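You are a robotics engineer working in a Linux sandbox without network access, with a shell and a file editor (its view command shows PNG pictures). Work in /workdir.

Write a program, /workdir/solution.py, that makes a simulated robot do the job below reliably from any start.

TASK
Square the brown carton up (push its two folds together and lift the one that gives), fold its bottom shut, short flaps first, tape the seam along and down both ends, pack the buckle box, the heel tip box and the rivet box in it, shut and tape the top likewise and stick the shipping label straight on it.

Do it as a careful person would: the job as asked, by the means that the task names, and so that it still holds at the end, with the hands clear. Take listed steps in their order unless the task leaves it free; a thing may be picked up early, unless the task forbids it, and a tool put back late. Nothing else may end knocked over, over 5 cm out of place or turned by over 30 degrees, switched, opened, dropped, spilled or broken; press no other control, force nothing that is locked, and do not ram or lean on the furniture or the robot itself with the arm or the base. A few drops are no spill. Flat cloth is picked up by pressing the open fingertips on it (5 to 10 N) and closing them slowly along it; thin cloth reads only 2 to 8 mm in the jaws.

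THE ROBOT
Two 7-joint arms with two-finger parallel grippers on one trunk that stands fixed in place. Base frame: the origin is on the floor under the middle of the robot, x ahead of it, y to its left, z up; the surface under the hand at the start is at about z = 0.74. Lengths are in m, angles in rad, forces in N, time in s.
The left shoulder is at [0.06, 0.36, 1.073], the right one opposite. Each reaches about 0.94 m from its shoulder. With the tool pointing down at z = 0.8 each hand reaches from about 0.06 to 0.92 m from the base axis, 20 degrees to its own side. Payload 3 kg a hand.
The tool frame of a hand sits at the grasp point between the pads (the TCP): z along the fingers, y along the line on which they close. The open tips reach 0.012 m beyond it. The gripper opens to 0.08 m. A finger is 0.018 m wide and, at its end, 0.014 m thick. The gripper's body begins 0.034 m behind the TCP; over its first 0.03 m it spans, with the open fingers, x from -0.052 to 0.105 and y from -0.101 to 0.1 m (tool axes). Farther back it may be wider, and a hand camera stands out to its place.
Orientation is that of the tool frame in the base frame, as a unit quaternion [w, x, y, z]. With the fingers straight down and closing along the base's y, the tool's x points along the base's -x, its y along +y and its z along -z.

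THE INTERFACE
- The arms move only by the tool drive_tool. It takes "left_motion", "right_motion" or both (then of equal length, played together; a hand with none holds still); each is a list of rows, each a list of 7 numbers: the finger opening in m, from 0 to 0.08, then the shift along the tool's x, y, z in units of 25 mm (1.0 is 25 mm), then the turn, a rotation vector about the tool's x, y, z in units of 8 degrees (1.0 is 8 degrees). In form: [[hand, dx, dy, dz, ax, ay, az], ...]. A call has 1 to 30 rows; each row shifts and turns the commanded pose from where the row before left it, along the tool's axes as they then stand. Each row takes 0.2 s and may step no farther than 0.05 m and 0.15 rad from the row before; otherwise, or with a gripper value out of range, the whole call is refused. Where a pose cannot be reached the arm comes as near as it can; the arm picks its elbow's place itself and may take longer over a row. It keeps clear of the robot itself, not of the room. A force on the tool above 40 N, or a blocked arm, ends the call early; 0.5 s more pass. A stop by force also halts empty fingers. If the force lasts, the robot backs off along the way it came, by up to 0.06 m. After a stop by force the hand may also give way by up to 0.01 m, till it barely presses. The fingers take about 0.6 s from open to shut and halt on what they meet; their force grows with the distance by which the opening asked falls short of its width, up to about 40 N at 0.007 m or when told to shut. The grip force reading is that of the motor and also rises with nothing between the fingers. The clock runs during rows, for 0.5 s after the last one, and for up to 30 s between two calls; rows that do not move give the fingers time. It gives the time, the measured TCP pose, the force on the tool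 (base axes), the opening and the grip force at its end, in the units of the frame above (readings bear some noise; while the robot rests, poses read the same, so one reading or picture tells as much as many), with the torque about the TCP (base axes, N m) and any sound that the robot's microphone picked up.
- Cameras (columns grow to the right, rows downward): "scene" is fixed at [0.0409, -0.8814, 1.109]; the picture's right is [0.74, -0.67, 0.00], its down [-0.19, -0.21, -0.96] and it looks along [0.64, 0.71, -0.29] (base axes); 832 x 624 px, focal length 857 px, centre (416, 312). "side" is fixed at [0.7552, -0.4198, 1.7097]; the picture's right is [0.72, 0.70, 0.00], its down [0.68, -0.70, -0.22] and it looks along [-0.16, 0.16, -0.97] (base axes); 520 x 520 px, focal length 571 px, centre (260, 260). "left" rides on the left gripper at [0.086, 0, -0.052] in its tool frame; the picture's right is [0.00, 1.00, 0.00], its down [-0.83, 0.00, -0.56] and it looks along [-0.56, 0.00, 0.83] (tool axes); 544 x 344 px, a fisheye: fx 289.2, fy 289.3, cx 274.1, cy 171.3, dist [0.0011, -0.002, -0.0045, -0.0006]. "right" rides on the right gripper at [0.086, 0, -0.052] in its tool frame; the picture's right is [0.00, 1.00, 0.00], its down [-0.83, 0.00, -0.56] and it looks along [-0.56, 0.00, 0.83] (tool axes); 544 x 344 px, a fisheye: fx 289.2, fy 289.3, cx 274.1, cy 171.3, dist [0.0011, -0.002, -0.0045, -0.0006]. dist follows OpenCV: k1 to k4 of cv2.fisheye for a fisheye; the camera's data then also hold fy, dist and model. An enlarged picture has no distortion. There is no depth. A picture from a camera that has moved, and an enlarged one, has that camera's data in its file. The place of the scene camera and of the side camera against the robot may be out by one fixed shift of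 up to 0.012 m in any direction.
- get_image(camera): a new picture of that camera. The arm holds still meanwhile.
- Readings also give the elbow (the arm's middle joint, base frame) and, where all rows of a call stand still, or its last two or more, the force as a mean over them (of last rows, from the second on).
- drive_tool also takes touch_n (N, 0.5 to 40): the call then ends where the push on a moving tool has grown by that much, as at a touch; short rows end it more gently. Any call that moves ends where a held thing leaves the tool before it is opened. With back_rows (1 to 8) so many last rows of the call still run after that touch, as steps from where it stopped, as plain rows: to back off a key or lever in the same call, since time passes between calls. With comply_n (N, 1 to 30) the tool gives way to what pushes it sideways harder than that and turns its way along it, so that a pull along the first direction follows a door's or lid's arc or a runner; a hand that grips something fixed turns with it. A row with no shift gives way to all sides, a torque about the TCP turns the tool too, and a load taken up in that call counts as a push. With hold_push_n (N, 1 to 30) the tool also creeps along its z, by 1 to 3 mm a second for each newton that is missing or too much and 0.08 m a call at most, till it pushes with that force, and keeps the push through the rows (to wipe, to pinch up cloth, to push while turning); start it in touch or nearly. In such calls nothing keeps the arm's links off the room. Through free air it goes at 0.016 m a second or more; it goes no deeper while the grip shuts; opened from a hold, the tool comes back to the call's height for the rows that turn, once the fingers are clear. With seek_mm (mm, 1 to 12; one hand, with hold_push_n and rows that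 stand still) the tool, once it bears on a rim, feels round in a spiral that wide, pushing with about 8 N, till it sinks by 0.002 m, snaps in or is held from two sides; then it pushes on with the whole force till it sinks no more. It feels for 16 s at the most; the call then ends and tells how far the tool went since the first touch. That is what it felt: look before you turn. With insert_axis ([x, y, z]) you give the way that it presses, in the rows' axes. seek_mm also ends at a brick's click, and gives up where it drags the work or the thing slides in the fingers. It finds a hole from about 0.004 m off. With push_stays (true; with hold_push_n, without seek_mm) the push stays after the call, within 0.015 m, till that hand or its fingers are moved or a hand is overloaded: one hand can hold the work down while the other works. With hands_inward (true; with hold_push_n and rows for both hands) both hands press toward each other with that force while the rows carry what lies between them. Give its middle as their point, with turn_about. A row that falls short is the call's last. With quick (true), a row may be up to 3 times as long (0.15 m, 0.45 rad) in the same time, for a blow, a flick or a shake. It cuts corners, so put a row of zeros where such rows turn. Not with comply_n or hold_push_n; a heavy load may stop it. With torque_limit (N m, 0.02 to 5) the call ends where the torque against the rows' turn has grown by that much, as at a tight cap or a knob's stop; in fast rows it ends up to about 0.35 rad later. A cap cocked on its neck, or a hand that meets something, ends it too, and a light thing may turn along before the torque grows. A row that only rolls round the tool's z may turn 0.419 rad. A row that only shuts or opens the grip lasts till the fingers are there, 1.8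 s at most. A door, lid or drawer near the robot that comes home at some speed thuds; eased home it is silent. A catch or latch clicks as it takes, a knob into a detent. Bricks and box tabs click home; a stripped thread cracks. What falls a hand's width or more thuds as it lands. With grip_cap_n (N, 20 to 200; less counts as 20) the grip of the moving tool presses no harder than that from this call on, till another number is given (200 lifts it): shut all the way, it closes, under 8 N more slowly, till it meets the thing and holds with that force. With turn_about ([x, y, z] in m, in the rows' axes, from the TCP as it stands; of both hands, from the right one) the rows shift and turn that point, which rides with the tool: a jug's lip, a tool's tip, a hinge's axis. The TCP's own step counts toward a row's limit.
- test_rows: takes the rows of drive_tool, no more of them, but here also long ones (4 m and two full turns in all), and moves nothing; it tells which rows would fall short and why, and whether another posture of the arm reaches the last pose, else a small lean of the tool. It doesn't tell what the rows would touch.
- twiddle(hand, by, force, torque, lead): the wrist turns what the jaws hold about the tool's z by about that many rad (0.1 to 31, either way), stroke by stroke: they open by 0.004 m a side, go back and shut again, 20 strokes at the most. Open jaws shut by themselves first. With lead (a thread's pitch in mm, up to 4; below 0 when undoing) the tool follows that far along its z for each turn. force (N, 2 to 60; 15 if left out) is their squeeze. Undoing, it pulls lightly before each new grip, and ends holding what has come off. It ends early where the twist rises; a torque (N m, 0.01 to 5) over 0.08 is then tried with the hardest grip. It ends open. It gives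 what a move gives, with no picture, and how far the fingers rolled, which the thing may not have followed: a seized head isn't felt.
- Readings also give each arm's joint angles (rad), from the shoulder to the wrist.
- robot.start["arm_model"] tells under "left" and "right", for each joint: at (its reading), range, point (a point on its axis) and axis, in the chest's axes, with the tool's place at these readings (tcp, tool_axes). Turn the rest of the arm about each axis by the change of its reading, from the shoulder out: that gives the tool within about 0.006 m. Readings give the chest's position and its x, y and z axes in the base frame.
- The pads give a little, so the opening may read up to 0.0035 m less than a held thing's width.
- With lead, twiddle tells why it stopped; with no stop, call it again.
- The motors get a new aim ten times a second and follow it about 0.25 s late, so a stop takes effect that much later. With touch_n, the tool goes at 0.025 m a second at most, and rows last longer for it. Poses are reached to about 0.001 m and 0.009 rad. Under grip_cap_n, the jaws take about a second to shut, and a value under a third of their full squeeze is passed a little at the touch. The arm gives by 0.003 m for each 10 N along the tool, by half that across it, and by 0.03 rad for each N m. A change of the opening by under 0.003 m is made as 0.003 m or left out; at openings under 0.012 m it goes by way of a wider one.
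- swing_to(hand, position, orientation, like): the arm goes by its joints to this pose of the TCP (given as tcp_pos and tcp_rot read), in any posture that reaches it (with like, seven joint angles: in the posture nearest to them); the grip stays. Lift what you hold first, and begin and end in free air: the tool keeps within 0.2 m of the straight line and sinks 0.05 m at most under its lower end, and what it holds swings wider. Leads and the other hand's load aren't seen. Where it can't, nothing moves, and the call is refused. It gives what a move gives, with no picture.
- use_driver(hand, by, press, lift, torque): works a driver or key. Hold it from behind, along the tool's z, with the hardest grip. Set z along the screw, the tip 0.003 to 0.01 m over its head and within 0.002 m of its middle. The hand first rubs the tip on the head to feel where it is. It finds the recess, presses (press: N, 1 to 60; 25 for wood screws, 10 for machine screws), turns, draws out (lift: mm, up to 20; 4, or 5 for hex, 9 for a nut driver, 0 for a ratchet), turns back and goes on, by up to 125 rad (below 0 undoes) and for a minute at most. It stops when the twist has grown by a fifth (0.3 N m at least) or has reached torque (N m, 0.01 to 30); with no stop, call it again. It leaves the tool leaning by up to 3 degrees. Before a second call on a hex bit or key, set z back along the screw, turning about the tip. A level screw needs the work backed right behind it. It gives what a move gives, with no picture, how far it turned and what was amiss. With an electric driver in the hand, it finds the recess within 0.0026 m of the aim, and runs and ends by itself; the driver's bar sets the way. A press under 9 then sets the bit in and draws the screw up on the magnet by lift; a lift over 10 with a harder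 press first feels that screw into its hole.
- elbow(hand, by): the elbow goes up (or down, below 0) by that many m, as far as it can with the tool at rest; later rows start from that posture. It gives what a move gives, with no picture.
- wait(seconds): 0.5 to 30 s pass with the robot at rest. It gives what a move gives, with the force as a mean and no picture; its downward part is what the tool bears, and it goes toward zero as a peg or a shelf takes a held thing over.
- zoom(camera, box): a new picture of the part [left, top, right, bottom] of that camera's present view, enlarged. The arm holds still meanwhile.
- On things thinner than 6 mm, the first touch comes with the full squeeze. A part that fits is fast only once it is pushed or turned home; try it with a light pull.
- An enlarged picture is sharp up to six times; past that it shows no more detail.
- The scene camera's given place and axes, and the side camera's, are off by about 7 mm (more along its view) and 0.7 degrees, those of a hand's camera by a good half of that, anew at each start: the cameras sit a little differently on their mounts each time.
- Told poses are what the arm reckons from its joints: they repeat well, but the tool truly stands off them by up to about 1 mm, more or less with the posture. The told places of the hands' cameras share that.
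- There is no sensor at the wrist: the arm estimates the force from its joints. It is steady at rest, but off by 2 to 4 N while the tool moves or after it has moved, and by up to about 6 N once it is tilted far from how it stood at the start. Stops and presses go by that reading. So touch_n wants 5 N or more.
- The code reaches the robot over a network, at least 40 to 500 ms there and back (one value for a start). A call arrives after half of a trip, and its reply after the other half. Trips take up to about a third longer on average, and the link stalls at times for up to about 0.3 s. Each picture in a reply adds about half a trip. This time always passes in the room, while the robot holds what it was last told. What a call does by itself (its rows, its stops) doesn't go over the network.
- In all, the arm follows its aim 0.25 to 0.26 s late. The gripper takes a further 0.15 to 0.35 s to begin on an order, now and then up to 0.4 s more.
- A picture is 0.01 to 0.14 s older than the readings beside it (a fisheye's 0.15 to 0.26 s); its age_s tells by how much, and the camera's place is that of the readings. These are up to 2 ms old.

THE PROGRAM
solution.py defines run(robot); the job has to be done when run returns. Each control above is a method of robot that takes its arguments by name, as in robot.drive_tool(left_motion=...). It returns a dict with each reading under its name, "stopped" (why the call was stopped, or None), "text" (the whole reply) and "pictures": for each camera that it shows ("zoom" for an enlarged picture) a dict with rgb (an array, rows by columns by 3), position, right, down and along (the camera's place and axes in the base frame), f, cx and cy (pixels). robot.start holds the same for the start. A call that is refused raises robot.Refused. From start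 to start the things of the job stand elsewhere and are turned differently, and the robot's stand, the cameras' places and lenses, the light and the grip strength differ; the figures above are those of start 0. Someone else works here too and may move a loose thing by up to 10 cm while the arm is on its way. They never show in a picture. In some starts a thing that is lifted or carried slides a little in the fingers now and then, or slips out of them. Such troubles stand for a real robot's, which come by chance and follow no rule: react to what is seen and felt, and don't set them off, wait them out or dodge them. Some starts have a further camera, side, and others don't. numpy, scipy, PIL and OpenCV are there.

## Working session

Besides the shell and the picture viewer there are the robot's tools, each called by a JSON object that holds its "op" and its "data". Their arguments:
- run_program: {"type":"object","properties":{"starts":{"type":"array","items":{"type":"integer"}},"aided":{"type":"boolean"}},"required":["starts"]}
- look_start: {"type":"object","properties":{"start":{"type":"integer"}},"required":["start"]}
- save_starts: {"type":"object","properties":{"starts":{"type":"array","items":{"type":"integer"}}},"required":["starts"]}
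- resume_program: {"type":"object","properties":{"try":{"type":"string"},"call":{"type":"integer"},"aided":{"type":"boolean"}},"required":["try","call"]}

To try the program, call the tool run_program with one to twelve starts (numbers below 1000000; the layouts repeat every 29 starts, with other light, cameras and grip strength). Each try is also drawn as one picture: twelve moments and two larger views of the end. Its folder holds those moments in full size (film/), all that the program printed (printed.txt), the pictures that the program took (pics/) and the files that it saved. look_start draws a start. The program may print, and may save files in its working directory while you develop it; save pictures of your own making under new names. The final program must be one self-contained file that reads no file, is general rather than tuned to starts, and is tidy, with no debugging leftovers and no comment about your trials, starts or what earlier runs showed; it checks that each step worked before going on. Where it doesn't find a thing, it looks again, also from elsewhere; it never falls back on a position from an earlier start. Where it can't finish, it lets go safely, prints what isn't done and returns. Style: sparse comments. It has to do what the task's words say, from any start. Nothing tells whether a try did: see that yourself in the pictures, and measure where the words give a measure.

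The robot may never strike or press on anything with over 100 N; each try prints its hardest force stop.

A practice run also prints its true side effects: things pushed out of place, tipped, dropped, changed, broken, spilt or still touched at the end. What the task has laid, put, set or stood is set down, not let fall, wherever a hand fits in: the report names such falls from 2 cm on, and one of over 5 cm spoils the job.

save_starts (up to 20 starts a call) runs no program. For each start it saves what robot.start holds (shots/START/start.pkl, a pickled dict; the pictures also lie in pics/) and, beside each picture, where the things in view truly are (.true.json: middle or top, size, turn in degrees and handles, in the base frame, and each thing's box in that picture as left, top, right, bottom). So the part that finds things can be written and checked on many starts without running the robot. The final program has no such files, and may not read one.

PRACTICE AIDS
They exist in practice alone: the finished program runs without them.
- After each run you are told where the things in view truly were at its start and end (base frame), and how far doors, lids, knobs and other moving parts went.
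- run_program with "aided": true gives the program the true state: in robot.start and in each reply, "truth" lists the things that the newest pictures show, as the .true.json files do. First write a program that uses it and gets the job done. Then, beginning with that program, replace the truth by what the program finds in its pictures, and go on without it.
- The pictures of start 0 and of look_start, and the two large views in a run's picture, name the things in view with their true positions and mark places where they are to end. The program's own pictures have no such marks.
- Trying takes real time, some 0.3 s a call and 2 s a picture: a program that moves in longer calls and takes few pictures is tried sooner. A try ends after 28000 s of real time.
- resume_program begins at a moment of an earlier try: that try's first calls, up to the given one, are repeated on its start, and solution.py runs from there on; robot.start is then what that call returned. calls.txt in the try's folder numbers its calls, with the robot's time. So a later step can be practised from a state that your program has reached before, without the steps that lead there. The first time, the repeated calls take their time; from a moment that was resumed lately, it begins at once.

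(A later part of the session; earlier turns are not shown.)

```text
truly, at the start (base frame, m): brown carton middle [0.542, -0.286, 0.742], turned -83.0 degrees; buckle box middle [0.504, 0.095, 0.766], turned -16.0 degrees; brown carton inside top [0.5, -0.291, 0.818], turned -83.0 degrees; heel tip box middle [0.48, 0.01, 0.767], turned -16.0 degrees; rivet box middle [0.457, -0.071, 0.764], turned -16.0 degrees; shipping label middle [0.675, -0.028, 0.815], turned -96.0 degrees; brown carton back bottom flap middle [0.474, -0.445, 0.751], turned to 0.0 degrees (shut 90.0, open 0.0); brown carton front bottom flap middle [0.457, -0.296, 0.742], turned to 0.0 degrees (shut 90.0, open 0.0); brown carton left bottom flap middle [0.457, -0.266, 0.748], turned to 0.0 degrees (shut 90.0, open 0.0); order board middle [0.471, 0.016, 0.744], turned -106.0 degrees; brown carton back wall middle [0.56, -0.435, 0.751], turned to 178.0 degrees (shut 90.0, open 0.0); brown carton left wall middle [0.539, -0.256, 0.748], turned to 2.0 degrees (shut 90.0, open 0.0); brown carton back top flap middle [0.646, -0.425, 0.751], turned to 0.0 degrees (shut 90.0, open 0.0); brown carton left top flap middle [0.62, -0.246, 0.748], turned to 0.0 degrees (shut 90.0, open 0.0); brown carton front top flap middle [0.628, -0.276, 0.742], turned to 0.0 degrees (shut 90.0, open 0.0); red tape gun middle [0.549, -0.607, 0.769], turned 4.0 degrees
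truly, at the end (base frame, m): brown carton middle [0.542, -0.286, 0.742], turned -83.0 degrees; buckle box middle [0.504, 0.095, 0.766], turned -16.0 degrees; brown carton inside top [0.5, -0.291, 0.818], turned -83.0 degrees; heel tip box middle [0.48, 0.01, 0.767], turned -16.0 degrees; rivet box middle [0.457, -0.071, 0.764], turned -16.0 degrees; shipping label middle [0.675, -0.028, 0.815], turned -96.0 degrees; brown carton back bottom flap middle [0.474, -0.445, 0.751], turned to 0.0 degrees (shut 90.0, open 0.0); brown carton back wall middle [0.56, -0.435, 0.751], turned to 178.0 degrees (shut 90.0, open 0.0); order board middle [0.471, 0.016, 0.744], turned -106.0 degrees; brown carton front bottom flap middle [0.457, -0.296, 0.742], turned to 0.0 degrees (shut 90.0, open 0.0); brown carton left bottom flap middle [0.457, -0.266, 0.748], turned to 0.0 degrees (shut 90.0, open 0.0); red tape gun middle [0.549, -0.607, 0.769], turned 4.0 degrees; brown carton left wall middle [0.539, -0.256, 0.748], turned to 2.0 degrees (shut 90.0, open 0.0); brown carton back top flap middle [0.646, -0.425, 0.751], turned to 0.0 degrees (shut 90.0, open 0.0); brown carton front top flap middle [0.628, -0.276, 0.742], turned to 0.0 degrees (shut 90.0, open 0.0)
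truly, parts that move: brown carton back bottom flap turns from 90 (shut) to 0 (open) degrees: 0 at the start, 0 to 0 on the way, 0 at the end; brown carton front bottom flap turns from 90 (shut) to 0 (open) degrees: 0 at the start, 0 to 0 on the way, 0 at the end; brown carton left bottom flap turns from 90 (shut) to 0 (open) degrees: 0 at the start, 0 to 0 on the way, 0 at the end; brown carton back wall turns from 90 (shut) to 0 (open) degrees: 178 at the start, 178 to 178 on the way, 178 at the end; brown carton left wall turns from 90 (shut) to 0 (open) degrees: 2 at the start, 2 to 2 on the way, 2 at the end; brown carton back top flap turns from 90 (shut) to 0 (open) degrees: 0 at the start, 0 to 0 on the way, 0 at the end; brown carton left top flap turns from 90 (shut) to 0 (open) degrees: 0 at the start, 0 to 0 on the way, 0 at the end; brown carton front top flap turns from 90 (shut) to 0 (open) degrees: 0 at the start, 0 to 0 on the way, 0 at the end
Traceback (most recent call last):
  File "solution.py", line 205, in run
    T = {**snap(a, 'left', 'survey'), **snap(a, 'right', 'survey')}
           ~~~~^^^^^^^^^^^^^^^^^^^^^
  File "solution.py", line 198, in snap
    LOG.append(dict(tag=tag, hand=cam, cam=c, file=f'my_{n:03d}_{tag}.png', truth={t['name']: t for t in r.get('truth', [])}, pose={h: arms.pose(h) for h in SIDE}, w={h: arms.width(h) for h in SIDE}, clock=r['clock']))
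                                                                                                                                       ~~~~~~~~~^^^
  File "solution.py", line 108, in pose
    w, x, y, z = self.reply[hand + '_tcp_rot']
                 ~~~~~~~~~~^^^^^^^^^^^^^^^^^^^
KeyError: 'left_tcp_rot'

start 15: the program crashed; ended at 2 s after 2 calls; force stops 0; side effects: none; picture: runs/045_start15/film.png
truly, at the start (base frame, m): brown carton middle [0.494, -0.224, 0.742], turned -16.0 degrees; buckle box middle [0.452, 0.066, 0.766], turned -169.0 degrees; brown carton inside top [0.482, -0.264, 0.818], turned -16.0 degrees; heel tip box middle [0.436, 0.152, 0.767], turned -169.0 degrees; rivet box middle [0.42, 0.235, 0.764], turned -169.0 degrees; shipping label middle [0.708, 0.114, 0.815], turned -102.0 degrees; brown carton front bottom flap middle [0.47, -0.307, 0.742], turned to 0.0 degrees (shut 90.0, open 0.0); brown carton left bottom flap middle [0.442, -0.295, 0.748], turned to 0.0 degrees (shut 90.0, open 0.0); brown carton back bottom flap middle [0.614, -0.349, 0.751], turned to 0.0 degrees (shut 90.0, open 0.0); brown carton left wall middle [0.465, -0.215, 0.748], turned to 2.0 degrees (shut 90.0, open 0.0); brown carton back wall middle [0.638, -0.266, 0.751], turned to 178.0 degrees (shut 90.0, open 0.0); brown carton right bottom flap middle [0.644, -0.354, 0.744], turned to -0.0 degrees (shut 90.0, open 0.0); brown carton left top flap middle [0.489, -0.136, 0.748], turned to 0.0 degrees (shut 90.0, open 0.0); brown carton front top flap middle [0.519, -0.141, 0.742], turned to 0.0 degrees (shut 90.0, open 0.0); brown carton back top flap middle [0.662, -0.183, 0.751], turned to 0.0 degrees (shut 90.0, open 0.0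); brown carton right top flap middle [0.69, -0.196, 0.744], turned to -0.0 degrees (shut 90.0, open 0.0)
truly, at the end (base frame, m): brown carton middle [0.494, -0.224, 0.742], turned -16.0 degrees; buckle box middle [0.452, 0.066, 0.766], turned -169.0 degrees; brown carton inside top [0.482, -0.264, 0.818], turned -16.0 degrees; heel tip box middle [0.436, 0.152, 0.767], turned -169.0 degrees; rivet box middle [0.42, 0.235, 0.764], turned -169.0 degrees; shipping label middle [0.708, 0.114, 0.815], turned -102.0 degrees; order board middle [0.446, 0.151, 0.744], turned 101.0 degrees; red tape gun middle [0.525, -0.557, 0.769], turned 10.0 degrees; brown carton left bottom flap middle [0.442, -0.295, 0.748], turned to 0.0 degrees (shut 90.0, open 0.0); brown carton front bottom flap middle [0.47, -0.307, 0.742], turned to 0.0 degrees (shut 90.0, open 0.0); brown carton back bottom flap middle [0.614, -0.349, 0.751], turned to 0.0 degrees (shut 90.0, open 0.0); brown carton left wall middle [0.465, -0.215, 0.748], turned to 2.0 degrees (shut 90.0, open 0.0); brown carton right bottom flap middle [0.644, -0.354, 0.744], turned to -0.0 degrees (shut 90.0, open 0.0); brown carton back wall middle [0.638, -0.266, 0.751], turned to 178.0 degrees (shut 90.0, open 0.0)
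truly, parts that move: brown carton front bottom flap turns from 90 (shut) to 0 (open) degrees: 0 at the start, 0 to 0 on the way, 0 at the end; brown carton left bottom flap turns from 90 (shut) to 0 (open) degrees: 0 at the start, 0 to 0 on the way, 0 at the end; brown carton back bottom flap turns from 90 (shut) to 0 (open) degrees: 0 at the start, 0 to 0 on the way, 0 at the end; brown carton left wall turns from 90 (shut) to 0 (open) degrees: 2 at the start, 2 to 2 on the way, 2 at the end; brown carton back wall turns from 90 (shut) to 0 (open) degrees: 178 at the start, 178 to 178 on the way, 178 at the end; brown carton right bottom flap turns from 90 (shut) to 0 (open) degrees: -0 at the start, -0 to -0 on the way, -0 at the end; brown carton left top flap turns from 90 (shut) to 0 (open) degrees: 0 at the start, 0 to 0 on the way, 0 at the end; brown carton front top flap turns from 90 (shut) to 0 (open) degrees: 0 at the start, 0 to 0 on the way, 0 at the end
Traceback (most recent call last):
  File "solution.py", line 205, in run
    T = {**snap(a, 'left', 'survey'), **snap(a, 'right', 'survey')}
           ~~~~^^^^^^^^^^^^^^^^^^^^^
  File "solution.py", line 198, in snap
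    LOG.append(dict(tag=tag, hand=cam, cam=c, file=f'my_{n:03d}_{tag}.png', truth={t['name']: t for t in r.get('truth', [])}, pose={h: arms.pose(h) for h in SIDE}, w={h: arms.width(h) for h in SIDE}, clock=r['clock']))
                                                                                                                                       ~~~~~~~~~^^^
  File "solution.py", line 108, in pose
    w, x, y, z = self.reply[hand + '_tcp_rot']
                 ~~~~~~~~~~^^^^^^^^^^^^^^^^^^^
KeyError: 'left_tcp_rot'

start 21: the program crashed; ended at 2 s after 2 calls; force stops 0; side effects: none; picture: runs/045_start21/film.png
truly, at the start (base frame, m): brown carton middle [0.63, -0.336, 0.742], turned -71.0 degrees; buckle box middle [0.618, 0.05, 0.766], turned -8.0 degrees; brown carton inside top [0.59, -0.35, 0.818], turned -71.0 degrees; heel tip box middle [0.606, -0.037, 0.767], turned -8.0 degrees; rivet box middle [0.595, -0.121, 0.764], turned -8.0 degrees; shipping label middle [0.78, -0.049, 0.815], turned -105.0 degrees; order board middle [0.597, -0.033, 0.744], turned -98.0 degrees; brown carton left bottom flap middle [0.542, -0.334, 0.748], turned to 0.0 degrees (shut 90.0, open 0.0); brown carton front bottom flap middle [0.548, -0.364, 0.742], turned to 0.0 degrees (shut 90.0, open 0.0); brown carton back bottom flap middle [0.596, -0.506, 0.751], turned to 0.0 degrees (shut 90.0, open 0.0); brown carton right bottom flap middle [0.609, -0.533, 0.744], turned to -0.0 degrees (shut 90.0, open 0.0); brown carton left wall middle [0.62, -0.308, 0.748], turned to 2.0 degrees (shut 90.0, open 0.0); brown carton back wall middle [0.678, -0.478, 0.751], turned to 178.0 degrees (shut 90.0, open 0.0); label feeder middle [0.816,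 -0.06, 0.777], turned -105.0 degrees; brown carton right wall middle [0.687, -0.507, 0.744], turned to 2.0 degrees (shut 90.0, open 0.0); brown carton left top flap middle [0.698, -0.281, 0.748], turned to 0.0 degrees (shut 90.0, open 0.0)
truly, at the end (base frame, m): brown carton middle [0.63, -0.336, 0.742], turned -71.0 degrees; buckle box middle [0.618, 0.05, 0.766], turned -8.0 degrees; brown carton inside top [0.59, -0.35, 0.818], turned -71.0 degrees; heel tip box middle [0.606, -0.037, 0.767], turned -8.0 degrees; rivet box middle [0.595, -0.121, 0.764], turned -8.0 degrees; shipping label middle [0.78, -0.049, 0.815], turned -105.0 degrees; brown carton left bottom flap middle [0.542, -0.334, 0.748], turned to 0.0 degrees (shut 90.0, open 0.0); brown carton front bottom flap middle [0.548, -0.364, 0.742], turned to 0.0 degrees (shut 90.0, open 0.0); brown carton back bottom flap middle [0.596, -0.506, 0.751], turned to 0.0 degrees (shut 90.0, open 0.0); brown carton right bottom flap middle [0.609, -0.533, 0.744], turned to -0.0 degrees (shut 90.0, open 0.0); brown carton left wall middle [0.62, -0.308, 0.748], turned to 2.0 degrees (shut 90.0, open 0.0); order board middle [0.597, -0.033, 0.744], turned -98.0 degrees; brown carton back wall middle [0.678, -0.478, 0.751], turned to 178.0 degrees (shut 90.0, open 0.0)
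truly, parts that move: brown carton left bottom flap turns from 90 (shut) to 0 (open) degrees: 0 at the start, 0 to 0 on the way, 0 at the end; brown carton front bottom flap turns from 90 (shut) to 0 (open) degrees: 0 at the start, 0 to 0 on the way, 0 at the end; brown carton back bottom flap turns from 90 (shut) to 0 (open) degrees: 0 at the start, 0 to 0 on the way, 0 at the end; brown carton right bottom flap turns from 90 (shut) to 0 (open) degrees: -0 at the start, -0 to -0 on the way, -0 at the end; brown carton left wall turns from 90 (shut) to 0 (open) degrees: 2 at the start, 2 to 2 on the way, 2 at the end; brown carton back wall turns from 90 (shut) to 0 (open) degrees: 178 at the start, 178 to 178 on the way, 178 at the end; brown carton right wall turns from 90 (shut) to 0 (open) degrees: 2 at the start, 2 to 2 on the way, 2 at the end; brown carton left top flap turns from 90 (shut) to 0 (open) degrees: 0 at the start, 0 to 0 on the way, 0 at the end
Traceback (most recent call last):
  File "solution.py", line 205, in run
    T = {**snap(a, 'left', 'survey'), **snap(a, 'right', 'survey')}
           ~~~~^^^^^^^^^^^^^^^^^^^^^
  File "solution.py", line 198, in snap
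    LOG.append(dict(tag=tag, hand=cam, cam=c, file=f'my_{n:03d}_{tag}.png', truth={t['name']: t for t in r.get('truth', [])}, pose={h: arms.pose(h) for h in SIDE}, w={h: arms.width(h) for h in SIDE}, clock=r['clock']))
                                                                                                                                       ~~~~~~~~~^^^
  File "solution.py", line 108, in pose
    w, x, y, z = self.reply[hand + '_tcp_rot']
                 ~~~~~~~~~~^^^^^^^^^^^^^^^^^^^
KeyError: 'left_tcp_rot'

start 23: the program crashed; ended at 2 s after 2 calls; force stops 0; side effects: none; picture: runs/045_start23/film.png
truly, at the start (base frame, m): brown carton middle [0.541, -0.257, 0.742], turned -86.0 degrees; buckle box middle [0.583, 0.007, 0.766], turned -68.0 degrees; brown carton inside top [0.499, -0.26, 0.818], turned -86.0 degrees; heel tip box middle [0.501, -0.026, 0.767], turned -68.0 degrees; rivet box middle [0.424, -0.059, 0.764], turned -68.0 degrees; shipping label middle [0.686, -0.011, 0.815], turned -89.0 degrees; brown carton back bottom flap middle [0.466, -0.413, 0.751], turned to 0.0 degrees (shut 90.0, open 0.0); brown carton right bottom flap middle [0.473, -0.443, 0.744], turned to -0.0 degrees (shut 90.0, open 0.0); brown carton back wall middle [0.552, -0.406, 0.751], turned to 178.0 degrees (shut 90.0, open 0.0); order board middle [0.5, -0.016, 0.744], turned -158.0 degrees; label feeder middle [0.723, -0.01, 0.777], turned -89.0 degrees; brown carton back top flap middle [0.639, -0.4, 0.751], turned to 0.0 degrees (shut 90.0, open 0.0); brown carton front bottom flap middle [0.455, -0.264, 0.742], turned to 0.0 degrees (shut 90.0, open 0.0); brown carton left bottom flap middle [0.456, -0.233, 0.748],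 turned to 0.0 degrees (shut 90.0, open 0.0); red tape gun middle [0.559, -0.651, 0.769], turned 14.0 degrees; brown carton left wall middle [0.538, -0.227, 0.748], turned to 2.0 degrees (shut 90.0, open 0.0)
truly, at the end (base frame, m): brown carton middle [0.541, -0.257, 0.742], turned -86.0 degrees; buckle box middle [0.583, 0.007, 0.766], turned -68.0 degrees; brown carton inside top [0.499, -0.26, 0.818], turned -86.0 degrees; heel tip box middle [0.501, -0.026, 0.767], turned -68.0 degrees; rivet box middle [0.424, -0.059, 0.764], turned -68.0 degrees; shipping label middle [0.686, -0.011, 0.815], turned -89.0 degrees; brown carton back bottom flap middle [0.466, -0.413, 0.751], turned to 0.0 degrees (shut 90.0, open 0.0); brown carton right bottom flap middle [0.473, -0.443, 0.744], turned to -0.0 degrees (shut 90.0, open 0.0); brown carton back wall middle [0.552, -0.406, 0.751], turned to 178.0 degrees (shut 90.0, open 0.0); order board middle [0.5, -0.016, 0.744], turned -158.0 degrees; brown carton front bottom flap middle [0.455, -0.264, 0.742], turned to 0.0 degrees (shut 90.0, open 0.0); brown carton back top flap middle [0.639, -0.4, 0.751], turned to 0.0 degrees (shut 90.0, open 0.0); brown carton left bottom flap middle [0.456, -0.233, 0.748], turned to 0.0 degrees (shut 90.0, open 0.0); brown carton left wall middle [0.538, -0.227, 0.748], turned to 2.0 degrees (shut 90.0, open 0.0); red tape gun middle [0.559, -0.651, 0.769], turned 14.0 degrees
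truly, parts that move: brown carton back bottom flap turns from 90 (shut) to 0 (open) degrees: 0 at the start, 0 to 0 on the way, 0 at the end; brown carton right bottom flap turns from 90 (shut) to 0 (open) degrees: -0 at the start, -0 to -0 on the way, -0 at the end; brown carton back wall turns from 90 (shut) to 0 (open) degrees: 178 at the start, 178 to 178 on the way, 178 at the end; brown carton back top flap turns from 90 (shut) to 0 (open) degrees: 0 at the start, 0 to 0 on the way, 0 at the end; brown carton front bottom flap turns from 90 (shut) to 0 (open) degrees: 0 at the start, 0 to 0 on the way, 0 at the end; brown carton left bottom flap turns from 90 (shut) to 0 (open) degrees: 0 at the start, 0 to 0 on the way, 0 at the end; brown carton left wall turns from 90 (shut) to 0 (open) degrees: 2 at the start, 2 to 2 on the way, 2 at the end
Traceback (most recent call last):
  File "solution.py", line 205, in run
    T = {**snap(a, 'left', 'survey'), **snap(a, 'right', 'survey')}
           ~~~~^^^^^^^^^^^^^^^^^^^^^
  File "solution.py", line 198, in snap
    LOG.append(dict(tag=tag, hand=cam, cam=c, file=f'my_{n:03d}_{tag}.png', truth={t['name']: t for t in r.get('truth', [])}, pose={h: arms.pose(h) for h in SIDE}, w={h: arms.width(h) for h in SIDE}, clock=r['clock']))
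                                                                                                                                       ~~~~~~~~~^^^
  File "solution.py", line 108, in pose
    w, x, y, z = self.reply[hand + '_tcp_rot']
                 ~~~~~~~~~~^^^^^^^^^^^^^^^^^^^
KeyError: 'left_tcp_rot'

start 24: the program crashed; ended at 2 s after 2 calls; force stops 0; side effects: none; picture: runs/045_start24/film.png
truly, at the start (base frame, m): brown carton middle [0.644, -0.294, 0.742], turned -56.0 degrees; buckle box middle [0.589, 0.022, 0.766], turned 169.0 degrees; brown carton inside top [0.61, -0.318, 0.818], turned -56.0 degrees; heel tip box middle [0.607, 0.109, 0.767], turned 169.0 degrees; rivet box middle [0.623, 0.191, 0.764], turned 169.0 degrees; shipping label middle [0.777, -0.017, 0.815], turned -112.0 degrees; brown carton left bottom flap middle [0.559, -0.316, 0.748], turned to 0.0 degrees (shut 90.0, open 0.0); brown carton front bottom flap middle [0.573, -0.343, 0.742], turned to 0.0 degrees (shut 90.0, open 0.0); brown carton left wall middle [0.627, -0.27, 0.748], turned to 2.0 degrees (shut 90.0, open 0.0); brown carton back bottom flap middle [0.658, -0.467, 0.751], turned to 0.0 degrees (shut 90.0, open 0.0); brown carton left top flap middle [0.695, -0.223, 0.748], turned to 0.0 degrees (shut 90.0, open 0.0); brown carton front top flap middle [0.716, -0.246, 0.742], turned to 0.0 degrees (shut 90.0, open 0.0); order board middle [0.616, 0.104, 0.744], turned 79.0 degrees; brown carton right bottom flap middle [0.678, -0.49, 0.744], turned to -0.0 degrees (shut 90.0, open 0.0); brown carton back wall middle [0.729, -0.418, 0.751], turned to 178.0 degrees (shut 90.0, open 0.0); brown carton right wall middle [0.746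, -0.443, 0.744], turned to 2.0 degrees (shut 90.0, open 0.0)
truly, at the end (base frame, m): brown carton middle [0.644, -0.294, 0.742], turned -56.0 degrees; buckle box middle [0.589, 0.022, 0.766], turned 169.0 degrees; brown carton inside top [0.61, -0.318, 0.818], turned -56.0 degrees; heel tip box middle [0.607, 0.109, 0.767], turned 169.0 degrees; rivet box middle [0.623, 0.191, 0.764], turned 169.0 degrees; shipping label middle [0.777, -0.017, 0.815], turned -112.0 degrees; brown carton left bottom flap middle [0.559, -0.316, 0.748], turned to 0.0 degrees (shut 90.0, open 0.0); brown carton front bottom flap middle [0.573, -0.343, 0.742], turned to 0.0 degrees (shut 90.0, open 0.0); order board middle [0.616, 0.104, 0.744], turned 79.0 degrees; brown carton back bottom flap middle [0.658, -0.467, 0.751], turned to 0.0 degrees (shut 90.0, open 0.0); brown carton left wall middle [0.627, -0.27, 0.748], turned to 2.0 degrees (shut 90.0, open 0.0)
truly, parts that move: brown carton left bottom flap turns from 90 (shut) to 0 (open) degrees: 0 at the start, 0 to 0 on the way, 0 at the end; brown carton front bottom flap turns from 90 (shut) to 0 (open) degrees: 0 at the start, 0 to 0 on the way, 0 at the end; brown carton left wall turns from 90 (shut) to 0 (open) degrees: 2 at the start, 2 to 2 on the way, 2 at the end; brown carton back bottom flap turns from 90 (shut) to 0 (open) degrees: 0 at the start, 0 to 0 on the way, 0 at the end; brown carton left top flap turns from 90 (shut) to 0 (open) degrees: 0 at the start, 0 to 0 on the way, 0 at the end; brown carton front top flap turns from 90 (shut) to 0 (open) degrees: 0 at the start, 0 to 0 on the way, 0 at the end; brown carton right bottom flap turns from 90 (shut) to 0 (open) degrees: -0 at the start, -0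 to -0 on the way, -0 at the end; brown carton back wall turns from 90 (shut) to 0 (open) degrees: 178 at the start, 178 to 178 on the way, 178 at the end
Traceback (most recent call last):
  File "solution.py", line 205, in run
    T = {**snap(a, 'left', 'survey'), **snap(a, 'right', 'survey')}
           ~~~~^^^^^^^^^^^^^^^^^^^^^
  File "solution.py", line 198, in snap
    LOG.append(dict(tag=tag, hand=cam, cam=c, file=f'my_{n:03d}_{tag}.png', truth={t['name']: t for t in r.get('truth', [])}, pose={h: arms.pose(h) for h in SIDE}, w={h: arms.width(h) for h in SIDE}, clock=r['clock']))
                                                                                                                                       ~~~~~~~~~^^^
  File "solution.py", line 108, in pose
    w, x, y, z = self.reply[hand + '_tcp_rot']
                 ~~~~~~~~~~^^^^^^^^^^^^^^^^^^^
KeyError: 'left_tcp_rot'

start 26: the program crashed; ended at 1 s after 2 calls; force stops 0; side effects: none; picture: runs/045_start26/film.png
truly, at the start (base frame, m): buckle box middle [0.521, -0.022, 0.766], turned 132.0 degrees; brown carton inside top [0.703, -0.289, 0.818], turned 179.0 degrees; heel tip box middle [0.587, 0.037, 0.767], turned 132.0 degrees; rivet box middle [0.649, 0.092, 0.764], turned 132.0 degrees; shipping label middle [0.782, -0.06, 0.815], turned -90.0 degrees; order board middle [0.591, 0.027, 0.744], turned 42.0 degrees; brown carton back wall middle [0.552, -0.327, 0.751], turned to 178.0 degrees (shut 90.0, open 0.0); brown carton right wall middle [0.522, -0.326, 0.744], turned to 2.0 degrees (shut 90.0, open 0.0); brown carton back bottom flap middle [0.554, -0.241, 0.751], turned to 0.0 degrees (shut 90.0, open 0.0); brown carton back top flap middle [0.55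, -0.413, 0.751], turned to 0.0 degrees (shut 90.0, open 0.0); brown carton right bottom flap middle [0.524, -0.244, 0.744], turned to -0.0 degrees (shut 90.0, open 0.0); brown carton right top flap middle [0.52, -0.409, 0.744], turned to -0.0 degrees (shut 90.0, open 0.0); brown carton front bottom flap middle [0.704, -0.244, 0.742], turned to 0.0 degrees (shut 90.0, open 0.0); brown carton left wall middle [0.732, -0.331, 0.748], turned to 2.0 degrees (shut 90.0, open 0.0); brown carton front top flap middle [0.7, -0.417, 0.742], turned to 0.0 degrees (shut 90.0, open 0.0); brown carton left bottom flap middle [0.734, -0.249, 0.748], turned to 0.0 degrees (shut 90.0, open 0.0)
truly, at the end (base frame, m): buckle box middle [0.521, -0.022, 0.766], turned 132.0 degrees; brown carton inside top [0.703, -0.289, 0.818], turned 179.0 degrees; heel tip box middle [0.587, 0.037, 0.767], turned 132.0 degrees; rivet box middle [0.649, 0.092, 0.764], turned 132.0 degrees; shipping label middle [0.782, -0.06, 0.815], turned -90.0 degrees; brown carton right top flap middle [0.52, -0.409, 0.744], turned to -0.0 degrees (shut 90.0, open 0.0); brown carton back top flap middle [0.55, -0.413, 0.751], turned to 0.0 degrees (shut 90.0, open 0.0); brown carton right wall middle [0.522, -0.326, 0.744], turned to 2.0 degrees (shut 90.0, open 0.0); brown carton back wall middle [0.552, -0.327, 0.751], turned to 178.0 degrees (shut 90.0, open 0.0); order board middle [0.591, 0.027, 0.744], turned 42.0 degrees; brown carton right bottom flap middle [0.524, -0.244, 0.744], turned to -0.0 degrees (shut 90.0, open 0.0); brown carton back bottom flap middle [0.554, -0.241, 0.751], turned to 0.0 degrees (shut 90.0, open 0.0)
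truly, parts that move: brown carton back wall turns from 90 (shut) to 0 (open) degrees: 178 at the start, 178 to 178 on the way, 178 at the end; brown carton right wall turns from 90 (shut) to 0 (open) degrees: 2 at the start, 2 to 2 on the way, 2 at the end; brown carton back bottom flap turns from 90 (shut) to 0 (open) degrees: 0 at the start, 0 to 0 on the way, 0 at the end; brown carton back top flap turns from 90 (shut) to 0 (open) degrees: 0 at the start, 0 to 0 on the way, 0 at the end; brown carton right bottom flap turns from 90 (shut) to 0 (open) degrees: -0 at the start, -0 to -0 on the way, -0 at the end; brown carton right top flap turns from 90 (shut) to 0 (open) degrees: -0 at the start, -0 to -0 on the way, -0 at the end; brown carton front bottom flap turns from 90 (shut) to 0 (open) degrees: 0 at the start, 0 to 0 on the way, 0 at the end; brown carton left wall turns from 90 (shut) to 0 (open) degrees: 2 at the start, 2 to 2 on the way, 2 at the end
Traceback (most recent call last):
  File "solution.py", line 205, in run
    T = {**snap(a, 'left', 'survey'), **snap(a, 'right', 'survey')}
           ~~~~^^^^^^^^^^^^^^^^^^^^^
  File "solution.py", line 198, in snap
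    LOG.append(dict(tag=tag, hand=cam, cam=c, file=f'my_{n:03d}_{tag}.png', truth={t['name']: t for t in r.get('truth', [])}, pose={h: arms.pose(h) for h in SIDE}, w={h: arms.width(h) for h in SIDE}, clock=r['clock']))
                                                                                                                                       ~~~~~~~~~^^^
  File "solution.py", line 108, in pose
    w, x, y, z = self.reply[hand + '_tcp_rot']
                 ~~~~~~~~~~^^^^^^^^^^^^^^^^^^^
KeyError: 'left_tcp_rot'

start 27: the program crashed; ended at 2 s after 2 calls; force stops 0; side effects: none; picture: runs/045_start27/film.png
truly, at the start (base frame, m): brown carton middle [0.669, -0.262, 0.742], turned -83.0 degrees; buckle box middle [0.624, -0.056, 0.766], turned -161.0 degrees; brown carton inside top [0.627, -0.267, 0.818], turned -83.0 degrees; heel tip box middle [0.596, 0.027, 0.767], turned -161.0 degrees; rivet box middle [0.568, 0.107, 0.764], turned -161.0 degrees; shipping label middle [0.785, 0.032, 0.815], turned -115.0 degrees; order board middle [0.606, 0.028, 0.744], turned 109.0 degrees; brown carton left bottom flap middle [0.583, -0.243, 0.748], turned to 0.0 degrees (shut 90.0, open 0.0); brown carton front bottom flap middle [0.583, -0.273, 0.742], turned to 0.0 degrees (shut 90.0, open 0.0); brown carton back bottom flap middle [0.602, -0.422, 0.751], turned to 0.0 degrees (shut 90.0, open 0.0); brown carton right bottom flap middle [0.61, -0.451, 0.744], turned to -0.0 degrees (shut 90.0, open 0.0); label feeder middle [0.82, 0.016, 0.777], turned -115.0 degrees; brown carton left wall middle [0.665, -0.232, 0.748], turned to 2.0 degrees (shut 90.0, open 0.0); brown carton back wall middle [0.688, -0.411, 0.751], turned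 to 178.0 degrees (shut 90.0, open 0.0); brown carton right wall middle [0.692, -0.441, 0.744], turned to 2.0 degrees (shut 90.0, open 0.0); brown carton left top flap middle [0.747, -0.222, 0.748], turned to 0.0 degrees (shut 90.0, open 0.0)
truly, at the end (base frame, m): brown carton middle [0.669, -0.262, 0.742], turned -83.0 degrees; buckle box middle [0.624, -0.056, 0.766], turned -161.0 degrees; brown carton inside top [0.627, -0.267, 0.818], turned -83.0 degrees; heel tip box middle [0.596, 0.027, 0.767], turned -161.0 degrees; rivet box middle [0.568, 0.107, 0.764], turned -161.0 degrees; shipping label middle [0.785, 0.032, 0.815], turned -115.0 degrees; brown carton back bottom flap middle [0.602, -0.422, 0.751], turned to 0.0 degrees (shut 90.0, open 0.0); brown carton right bottom flap middle [0.61, -0.451, 0.744], turned to -0.0 degrees (shut 90.0, open 0.0); order board middle [0.606, 0.028, 0.744], turned 109.0 degrees; brown carton front bottom flap middle [0.583, -0.273, 0.742], turned to 0.0 degrees (shut 90.0, open 0.0); brown carton left bottom flap middle [0.583, -0.243, 0.748], turned to 0.0 degrees (shut 90.0, open 0.0); brown carton back wall middle [0.688, -0.411, 0.751], turned to 178.0 degrees (shut 90.0, open 0.0)
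truly, parts that move: brown carton left bottom flap turns from 90 (shut) to 0 (open) degrees: 0 at the start, 0 to 0 on the way, 0 at the end; brown carton front bottom flap turns from 90 (shut) to 0 (open) degrees: 0 at the start, 0 to 0 on the way, 0 at the end; brown carton back bottom flap turns from 90 (shut) to 0 (open) degrees: 0 at the start, 0 to 0 on the way, 0 at the end; brown carton right bottom flap turns from 90 (shut) to 0 (open) degrees: -0 at the start, -0 to -0 on the way, -0 at the end; brown carton left wall turns from 90 (shut) to 0 (open) degrees: 2 at the start, 2 to 2 on the way, 2 at the end; brown carton back wall turns from 90 (shut) to 0 (open) degrees: 178 at the start, 178 to 178 on the way, 178 at the end; brown carton right wall turns from 90 (shut) to 0 (open) degrees: 2 at the start, 2 to 2 on the way, 2 at the end; brown carton left top flap turns from 90 (shut) to 0 (open) degrees: 0 at the start, 0 to 0 on the way, 0 at the end
Traceback (most recent call last):
  File "solution.py", line 205, in run
    T = {**snap(a, 'left', 'survey'), **snap(a, 'right', 'survey')}
           ~~~~^^^^^^^^^^^^^^^^^^^^^
  File "solution.py", line 198, in snap
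    LOG.append(dict(tag=tag, hand=cam, cam=c, file=f'my_{n:03d}_{tag}.png', truth={t['name']: t for t in r.get('truth', [])}, pose={h: arms.pose(h) for h in SIDE}, w={h: arms.width(h) for h in SIDE}, clock=r['clock']))
                                                                                                                                       ~~~~~~~~~^^^
  File "solution.py", line 108, in pose
    w, x, y, z = self.reply[hand + '_tcp_rot']
                 ~~~~~~~~~~^^^^^^^^^^^^^^^^^^^
KeyError: 'left_tcp_rot'
```

```bash
cd /workdir; ls -d runs/* | tail -12; ls -la --time-style=full-iso runs/04[5-9]*/calls.txt runs/05*/calls.txt | cut -c24-; ls runs/045*
```

```text
runs/045_start1
runs/045_start13
runs/045_start15
runs/045_start2
runs/045_start21
runs/045_start23
runs/045_start24
runs/045_start26
runs/045_start27
runs/045_start4
runs/045_start7
runs/045_start8
t 37 1970-01-01 00:00:00.000000000 +0000 runs/045_start1/calls.txt
t 37 1970-01-01 00:00:00.000000000 +0000 runs/045_start13/calls.txt
t 37 1970-01-01 00:00:00.000000000 +0000 runs/045_start15/calls.txt
t 37 1970-01-01 00:00:00.000000000 +0000 runs/045_start2/calls.txt
t 37 1970-01-01 00:00:00.000000000 +0000 runs/045_start21/calls.txt
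t 37 1970-01-01 00:00:00.000000000 +0000 runs/045_start23/calls.txt
t 37 1970-01-01 00:00:00.000000000 +0000 runs/045_start24/calls.txt
t 37 1970-01-01 00:00:00.000000000 +0000 runs/045_start26/calls.txt
t 37 1970-01-01 00:00:00.000000000 +0000 runs/045_start27/calls.txt
t 37 1970-01-01 00:00:00.000000000 +0000 runs/045_start4/calls.txt
t 37 1970-01-01 00:00:00.000000000 +0000 runs/045_start7/calls.txt
t 37 1970-01-01 00:00:00.000000000 +0000 runs/045_start8/calls.txt
runs/045_start1:
calls.txt
film
film.png
my_000_survey.png
pics
printed.txt
solution.py

runs/045_start13:
calls.txt
film
film.png
my_000_survey.png
pics
printed.txt
solution.py

runs/045_start15:
calls.txt
film
film.png
my_000_survey.png
pics
printed.txt
solution.py

runs/045_start2:
calls.txt
film
film.png
my_000_survey.png
pics
printed.txt
solution.py

runs/045_start21:
calls.txt
film
film.png
my_000_survey.png
pics
printed.txt
solution.py

runs/045_start23:
calls.txt
film
film.png
my_000_survey.png
pics
printed.txt
solution.py

runs/045_start24:
calls.txt
film
film.png
my_000_survey.png
pics
printed.txt
solution.py

runs/045_start26:
calls.txt
film
film.png
my_000_survey.png
pics
printed.txt
solution.py

runs/045_start27:
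calls.txt
film
film.png
my_000_survey.png
pics
printed.txt
solution.py

runs/045_start4:
calls.txt
film
film.png
my_000_survey.png
pics
printed.txt
solution.py

runs/045_start7:
calls.txt
film
film.png
my_000_survey.png
pics
printed.txt
solution.py

runs/045_start8:
calls.txt
film
film.png
my_000_survey.png
pics
printed.txt
solution.pyls: cannot access 'runs/05*/calls.txt': No such file or directory
```

```bash
cd /workdir && ls . src dev tools && cat src/a_core.py && cat dev/log.py dev/e2.py
```

```text
.:
dev
pics
runs
shots
solution.py
src
start0
tools
v

dev:
base.py
cam.py
e1.py
e2.py
kin.py
log.py

src:
a_core.py

tools:
k1.py
lay.py
lib.py
mont.py
v.sh
"""Sets up a flat carton, tapes its bottom, packs three boxes, tapes its top and labels it."""
from collections import namedtuple

import cv2
import numpy as np
from scipy.optimize import least_squares
from scipy.spatial.transform import Rotation

X, Y, Z = np.eye(3)
DOWN = np.diag([-1.0, 1.0, -1.0])
TABLE = 0.74
SHOULDER = {'left': np.array([0.06, 0.36, 1.073]), 'right': np.array([0.06, -0.36, 1.073])}
SIDE = {'left': 1, 'right': -1}
LENS = np.array([0.086, 0.0, -0.052])
LENS_TILT = 34.0
TIP = 0.012


class Trouble(Exception):
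    """A step did not come out as it should."""


# ---------------------------------------------------------------- geometry

def vec(*a):
    return np.array(a, float)


def unit(v):
    return np.asarray(v, float) / np.linalg.norm(v)


def sin(deg):
    return np.sin(np.radians(deg))


def cos(deg):
    return np.cos(np.radians(deg))


def wrap(deg, period=360):
    return (deg + period / 2) % period - period / 2


def bearing(v):
    return np.degrees(np.arctan2(v[1], v[0]))


def heading(deg):
    return vec(cos(deg), sin(deg), 0)


def at(p, z):
    return vec(p[0], p[1], z)


def span(a, b):
    return np.linalg.norm(np.subtract(a[:2], b[:2]))


def rot(axis, deg):
    return Rotation.from_rotvec(unit(axis) * np.radians(deg)).as_matrix()


def rotvec(R):
    return Rotation.from_matrix(R).as_rotvec()


def turned(v):
    return Rotation.from_rotvec(v).as_matrix()


def tool(fingers, camera):
    """Tool axes with the fingers along one direction and the camera toward another."""
    z = unit(fingers)
    x = unit(camera - z * (camera @ z))
    return np.column_stack([x, np.cross(z, x), z])


def steps(a, b, size):
    return np.linspace(a, b, int(np.ceil(abs(b - a) / size)) + 1)[1:]


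def lean_and_roll(hand, p, R):
    """Splits tool axes into a lean from the vertical and a roll within the wrist's range."""
    axis = np.cross(-Z, R[:, 2])
    size = np.linalg.norm(axis)
    lean = axis * np.arctan2(size, -R[2, 2]) / size if size > 1e-9 else np.zeros(3)
    roll = bearing((turned(-lean) @ R @ DOWN)[:, 0])
    middle = bearing(p - SHOULDER[hand]) - 45 * SIDE[hand]
    return lean, middle + wrap(roll - middle)


# ---------------------------------------------------------------- arms

Pose = namedtuple('Pose', 'p R w step', defaults=(None, None, None, 0.048))


class Arms:
    """Plays way points on the two arms and keeps their latest readings."""

    def __init__(self, robot):
        self.robot = robot
        self.reply = robot.start
        self.aim = {h: Pose(*self.pose(h), min(self.width(h), 0.08)) for h in SIDE}

    def pose(self, hand):
        w, x, y, z = self.reply[hand + '_tcp_rot']
        return np.array(self.reply[hand + '_tcp_pos']), Rotation.from_quat([x, y, z, w]).as_matrix()

    def width(self, hand):
        return self.reply[hand + '_width']

    def force(self, hand):
        return np.array(self.reply[hand + '_contact_force'])

    def wait(self, seconds):
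        self.reply = self.robot.wait(seconds=seconds)

    @staticmethod
    def leg(hand, a, b):
        """The way from pose a to pose b as a function of its fraction, and the rows that it takes."""
        lean_a, roll_a = lean_and_roll(hand, a.p, a.R)
        lean_b, roll_b = lean_and_roll(hand, b.p, b.R)
        if abs(wrap(roll_b - roll_a)) < 30:
            roll_b = roll_a + wrap(roll_b - roll_a)

        def way(f):
            R = turned(lean_a + (lean_b - lean_a) * f) @ rot(Z, roll_a + (roll_b - roll_a) * f) @ DOWN
            return Pose(a.p + (b.p - a.p) * f, R, b.w)

        turn = max(np.linalg.norm(rotvec(way(f).R.T @ way(f + 0.01).R)) for f in (0, 0.5, 0.99)) * 100
        return way, max(1, int(np.ceil(max(np.linalg.norm(b.p - a.p) / b.step, turn / 0.14) - 1e-6)))

    def move(self, left=(), right=(), **options):
        """Takes each hand through its way points, leg by leg together. Returns why it stopped, if it did."""
        plans = {h: [way] if isinstance(way, Pose) else list(way) for h, way in zip(SIDE, (left, right)) if len(way)}
        rows = {h: [self.aim[h]] for h in plans}
        for k in range(max(map(len, plans.values()))):
            legs = {}
            for h, plan in plans.items():
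                last = rows[h][-1]
                goal = plan[k] if k < len(plan) else Pose()
                legs[h] = self.leg(h, last, Pose(*(a if b is None else b for a, b in zip(last, goal))))
            count = max(n for _, n in legs.values())
            for h, (way, _) in legs.items():
                rows[h] += [way((i + 1) / count) for i in range(count)]
        for first in range(0, len(rows[h]) - 1, 30):
            stopped = self.play({h: poses[first:first + 31] for h, poses in rows.items()}, options)
            if stopped:
                return stopped
        return None

    def play(self, rows, options):
        motion = {}
        for h, poses in rows.items():
            motion[h + '_motion'] = [
                [float(b.w), *(a.R.T @ (b.p - a.p) / 0.025).tolist(), *(rotvec(a.R.T @ b.R) / np.radians(8)).tolist()]
                for a, b in zip(poses, poses[1:])]
        self.reply = self.robot.drive_tool(**motion, **options)
        stopped = self.reply['stopped']
        short = []
        for h, poses in rows.items():
            p, R = self.pose(h)
            self.aim[h] = poses[-1]
            missed = np.linalg.norm(p - poses[-1].p) > 0.022 or np.linalg.norm(rotvec(R.T @ poses[-1].R)) > 0.12
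            if stopped or missed:
                self.aim[h] = Pose(p, R, poses[-1].w)
            if missed and not stopped:
                short.append(h)
        if short:
            raise Trouble(f'the {short[0]} arm fell short')
        if stopped and 'touch_n' not in options:
            raise Trouble(stopped)
        return stopped

    def one(self, hand, *way, **options):
        return self.move(**{hand: way}, **options)


def view_pose(lens, azimuth, pitch):
    """Tool pose that puts the hand's camera at a place, looking along an azimuth and pitched below level."""
    R = rot(Z, azimuth) @ rot(Y, pitch - 90 + LENS_TILT) @ DOWN
    return Pose(lens - R @ LENS, R)


def view_of(target, distance, azimuth, pitch):
    return view_pose(target - distance * (heading(azimuth) * cos(pitch) - Z * sin(pitch)), azimuth, pitch)


# ---- dev only
import pickle
LOG = []
def snap(arms, cam, tag):
    r = arms.robot.get_image(camera=cam); arms.reply = r
    c = dict(r['pictures'][cam]); n = len(LOG)
    cv2.imwrite(f'my_{n:03d}_{tag}.png', c.pop('rgb')[..., ::-1])
    LOG.append(dict(tag=tag, hand=cam, cam=c, file=f'my_{n:03d}_{tag}.png', truth={t['name']: t for t in r.get('truth', [])}, pose={h: arms.pose(h) for h in SIDE}, w={h: arms.width(h) for h in SIDE}, clock=r['clock']))
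    pickle.dump(LOG, open('log.pkl', 'wb'))
    return LOG[-1]['truth']
def run(robot):
    np.set_printoptions(precision=3, suppress=True, linewidth=200)
    a = Arms(robot)
    a.move(left=view_pose(vec(0.38, 0.10, 1.2), 0, 70)._replace(w=0.08), right=view_pose(vec(0.38, -0.42, 1.2), 0, 70)._replace(w=0.08))
    T = {**snap(a, 'left', 'survey'), **snap(a, 'right', 'survey')}
    c = T['brown carton']; C = at(c['centre'], 0.747) + heading(c['yaw']) * 0.075
    for azl, azr in ((-75, 60), (-125, 130)):
        L = view_of(C + Y * 0.16, 0.36, azl, 58); R = view_of(C - Y * 0.03, 0.33, azr, 68)
        a.move(left=Pose(vec(0.45, 0.2, 1.12), L.R), right=R); snap(a, 'right', 'cal')
        a.move(left=L, right=Pose(vec(0.45, -0.6, 1.12))); snap(a, 'left', 'cal')
        print(a.reply['left_joint angles'], a.reply['right_joint angles'])
    print(a.reply['clock'])
```

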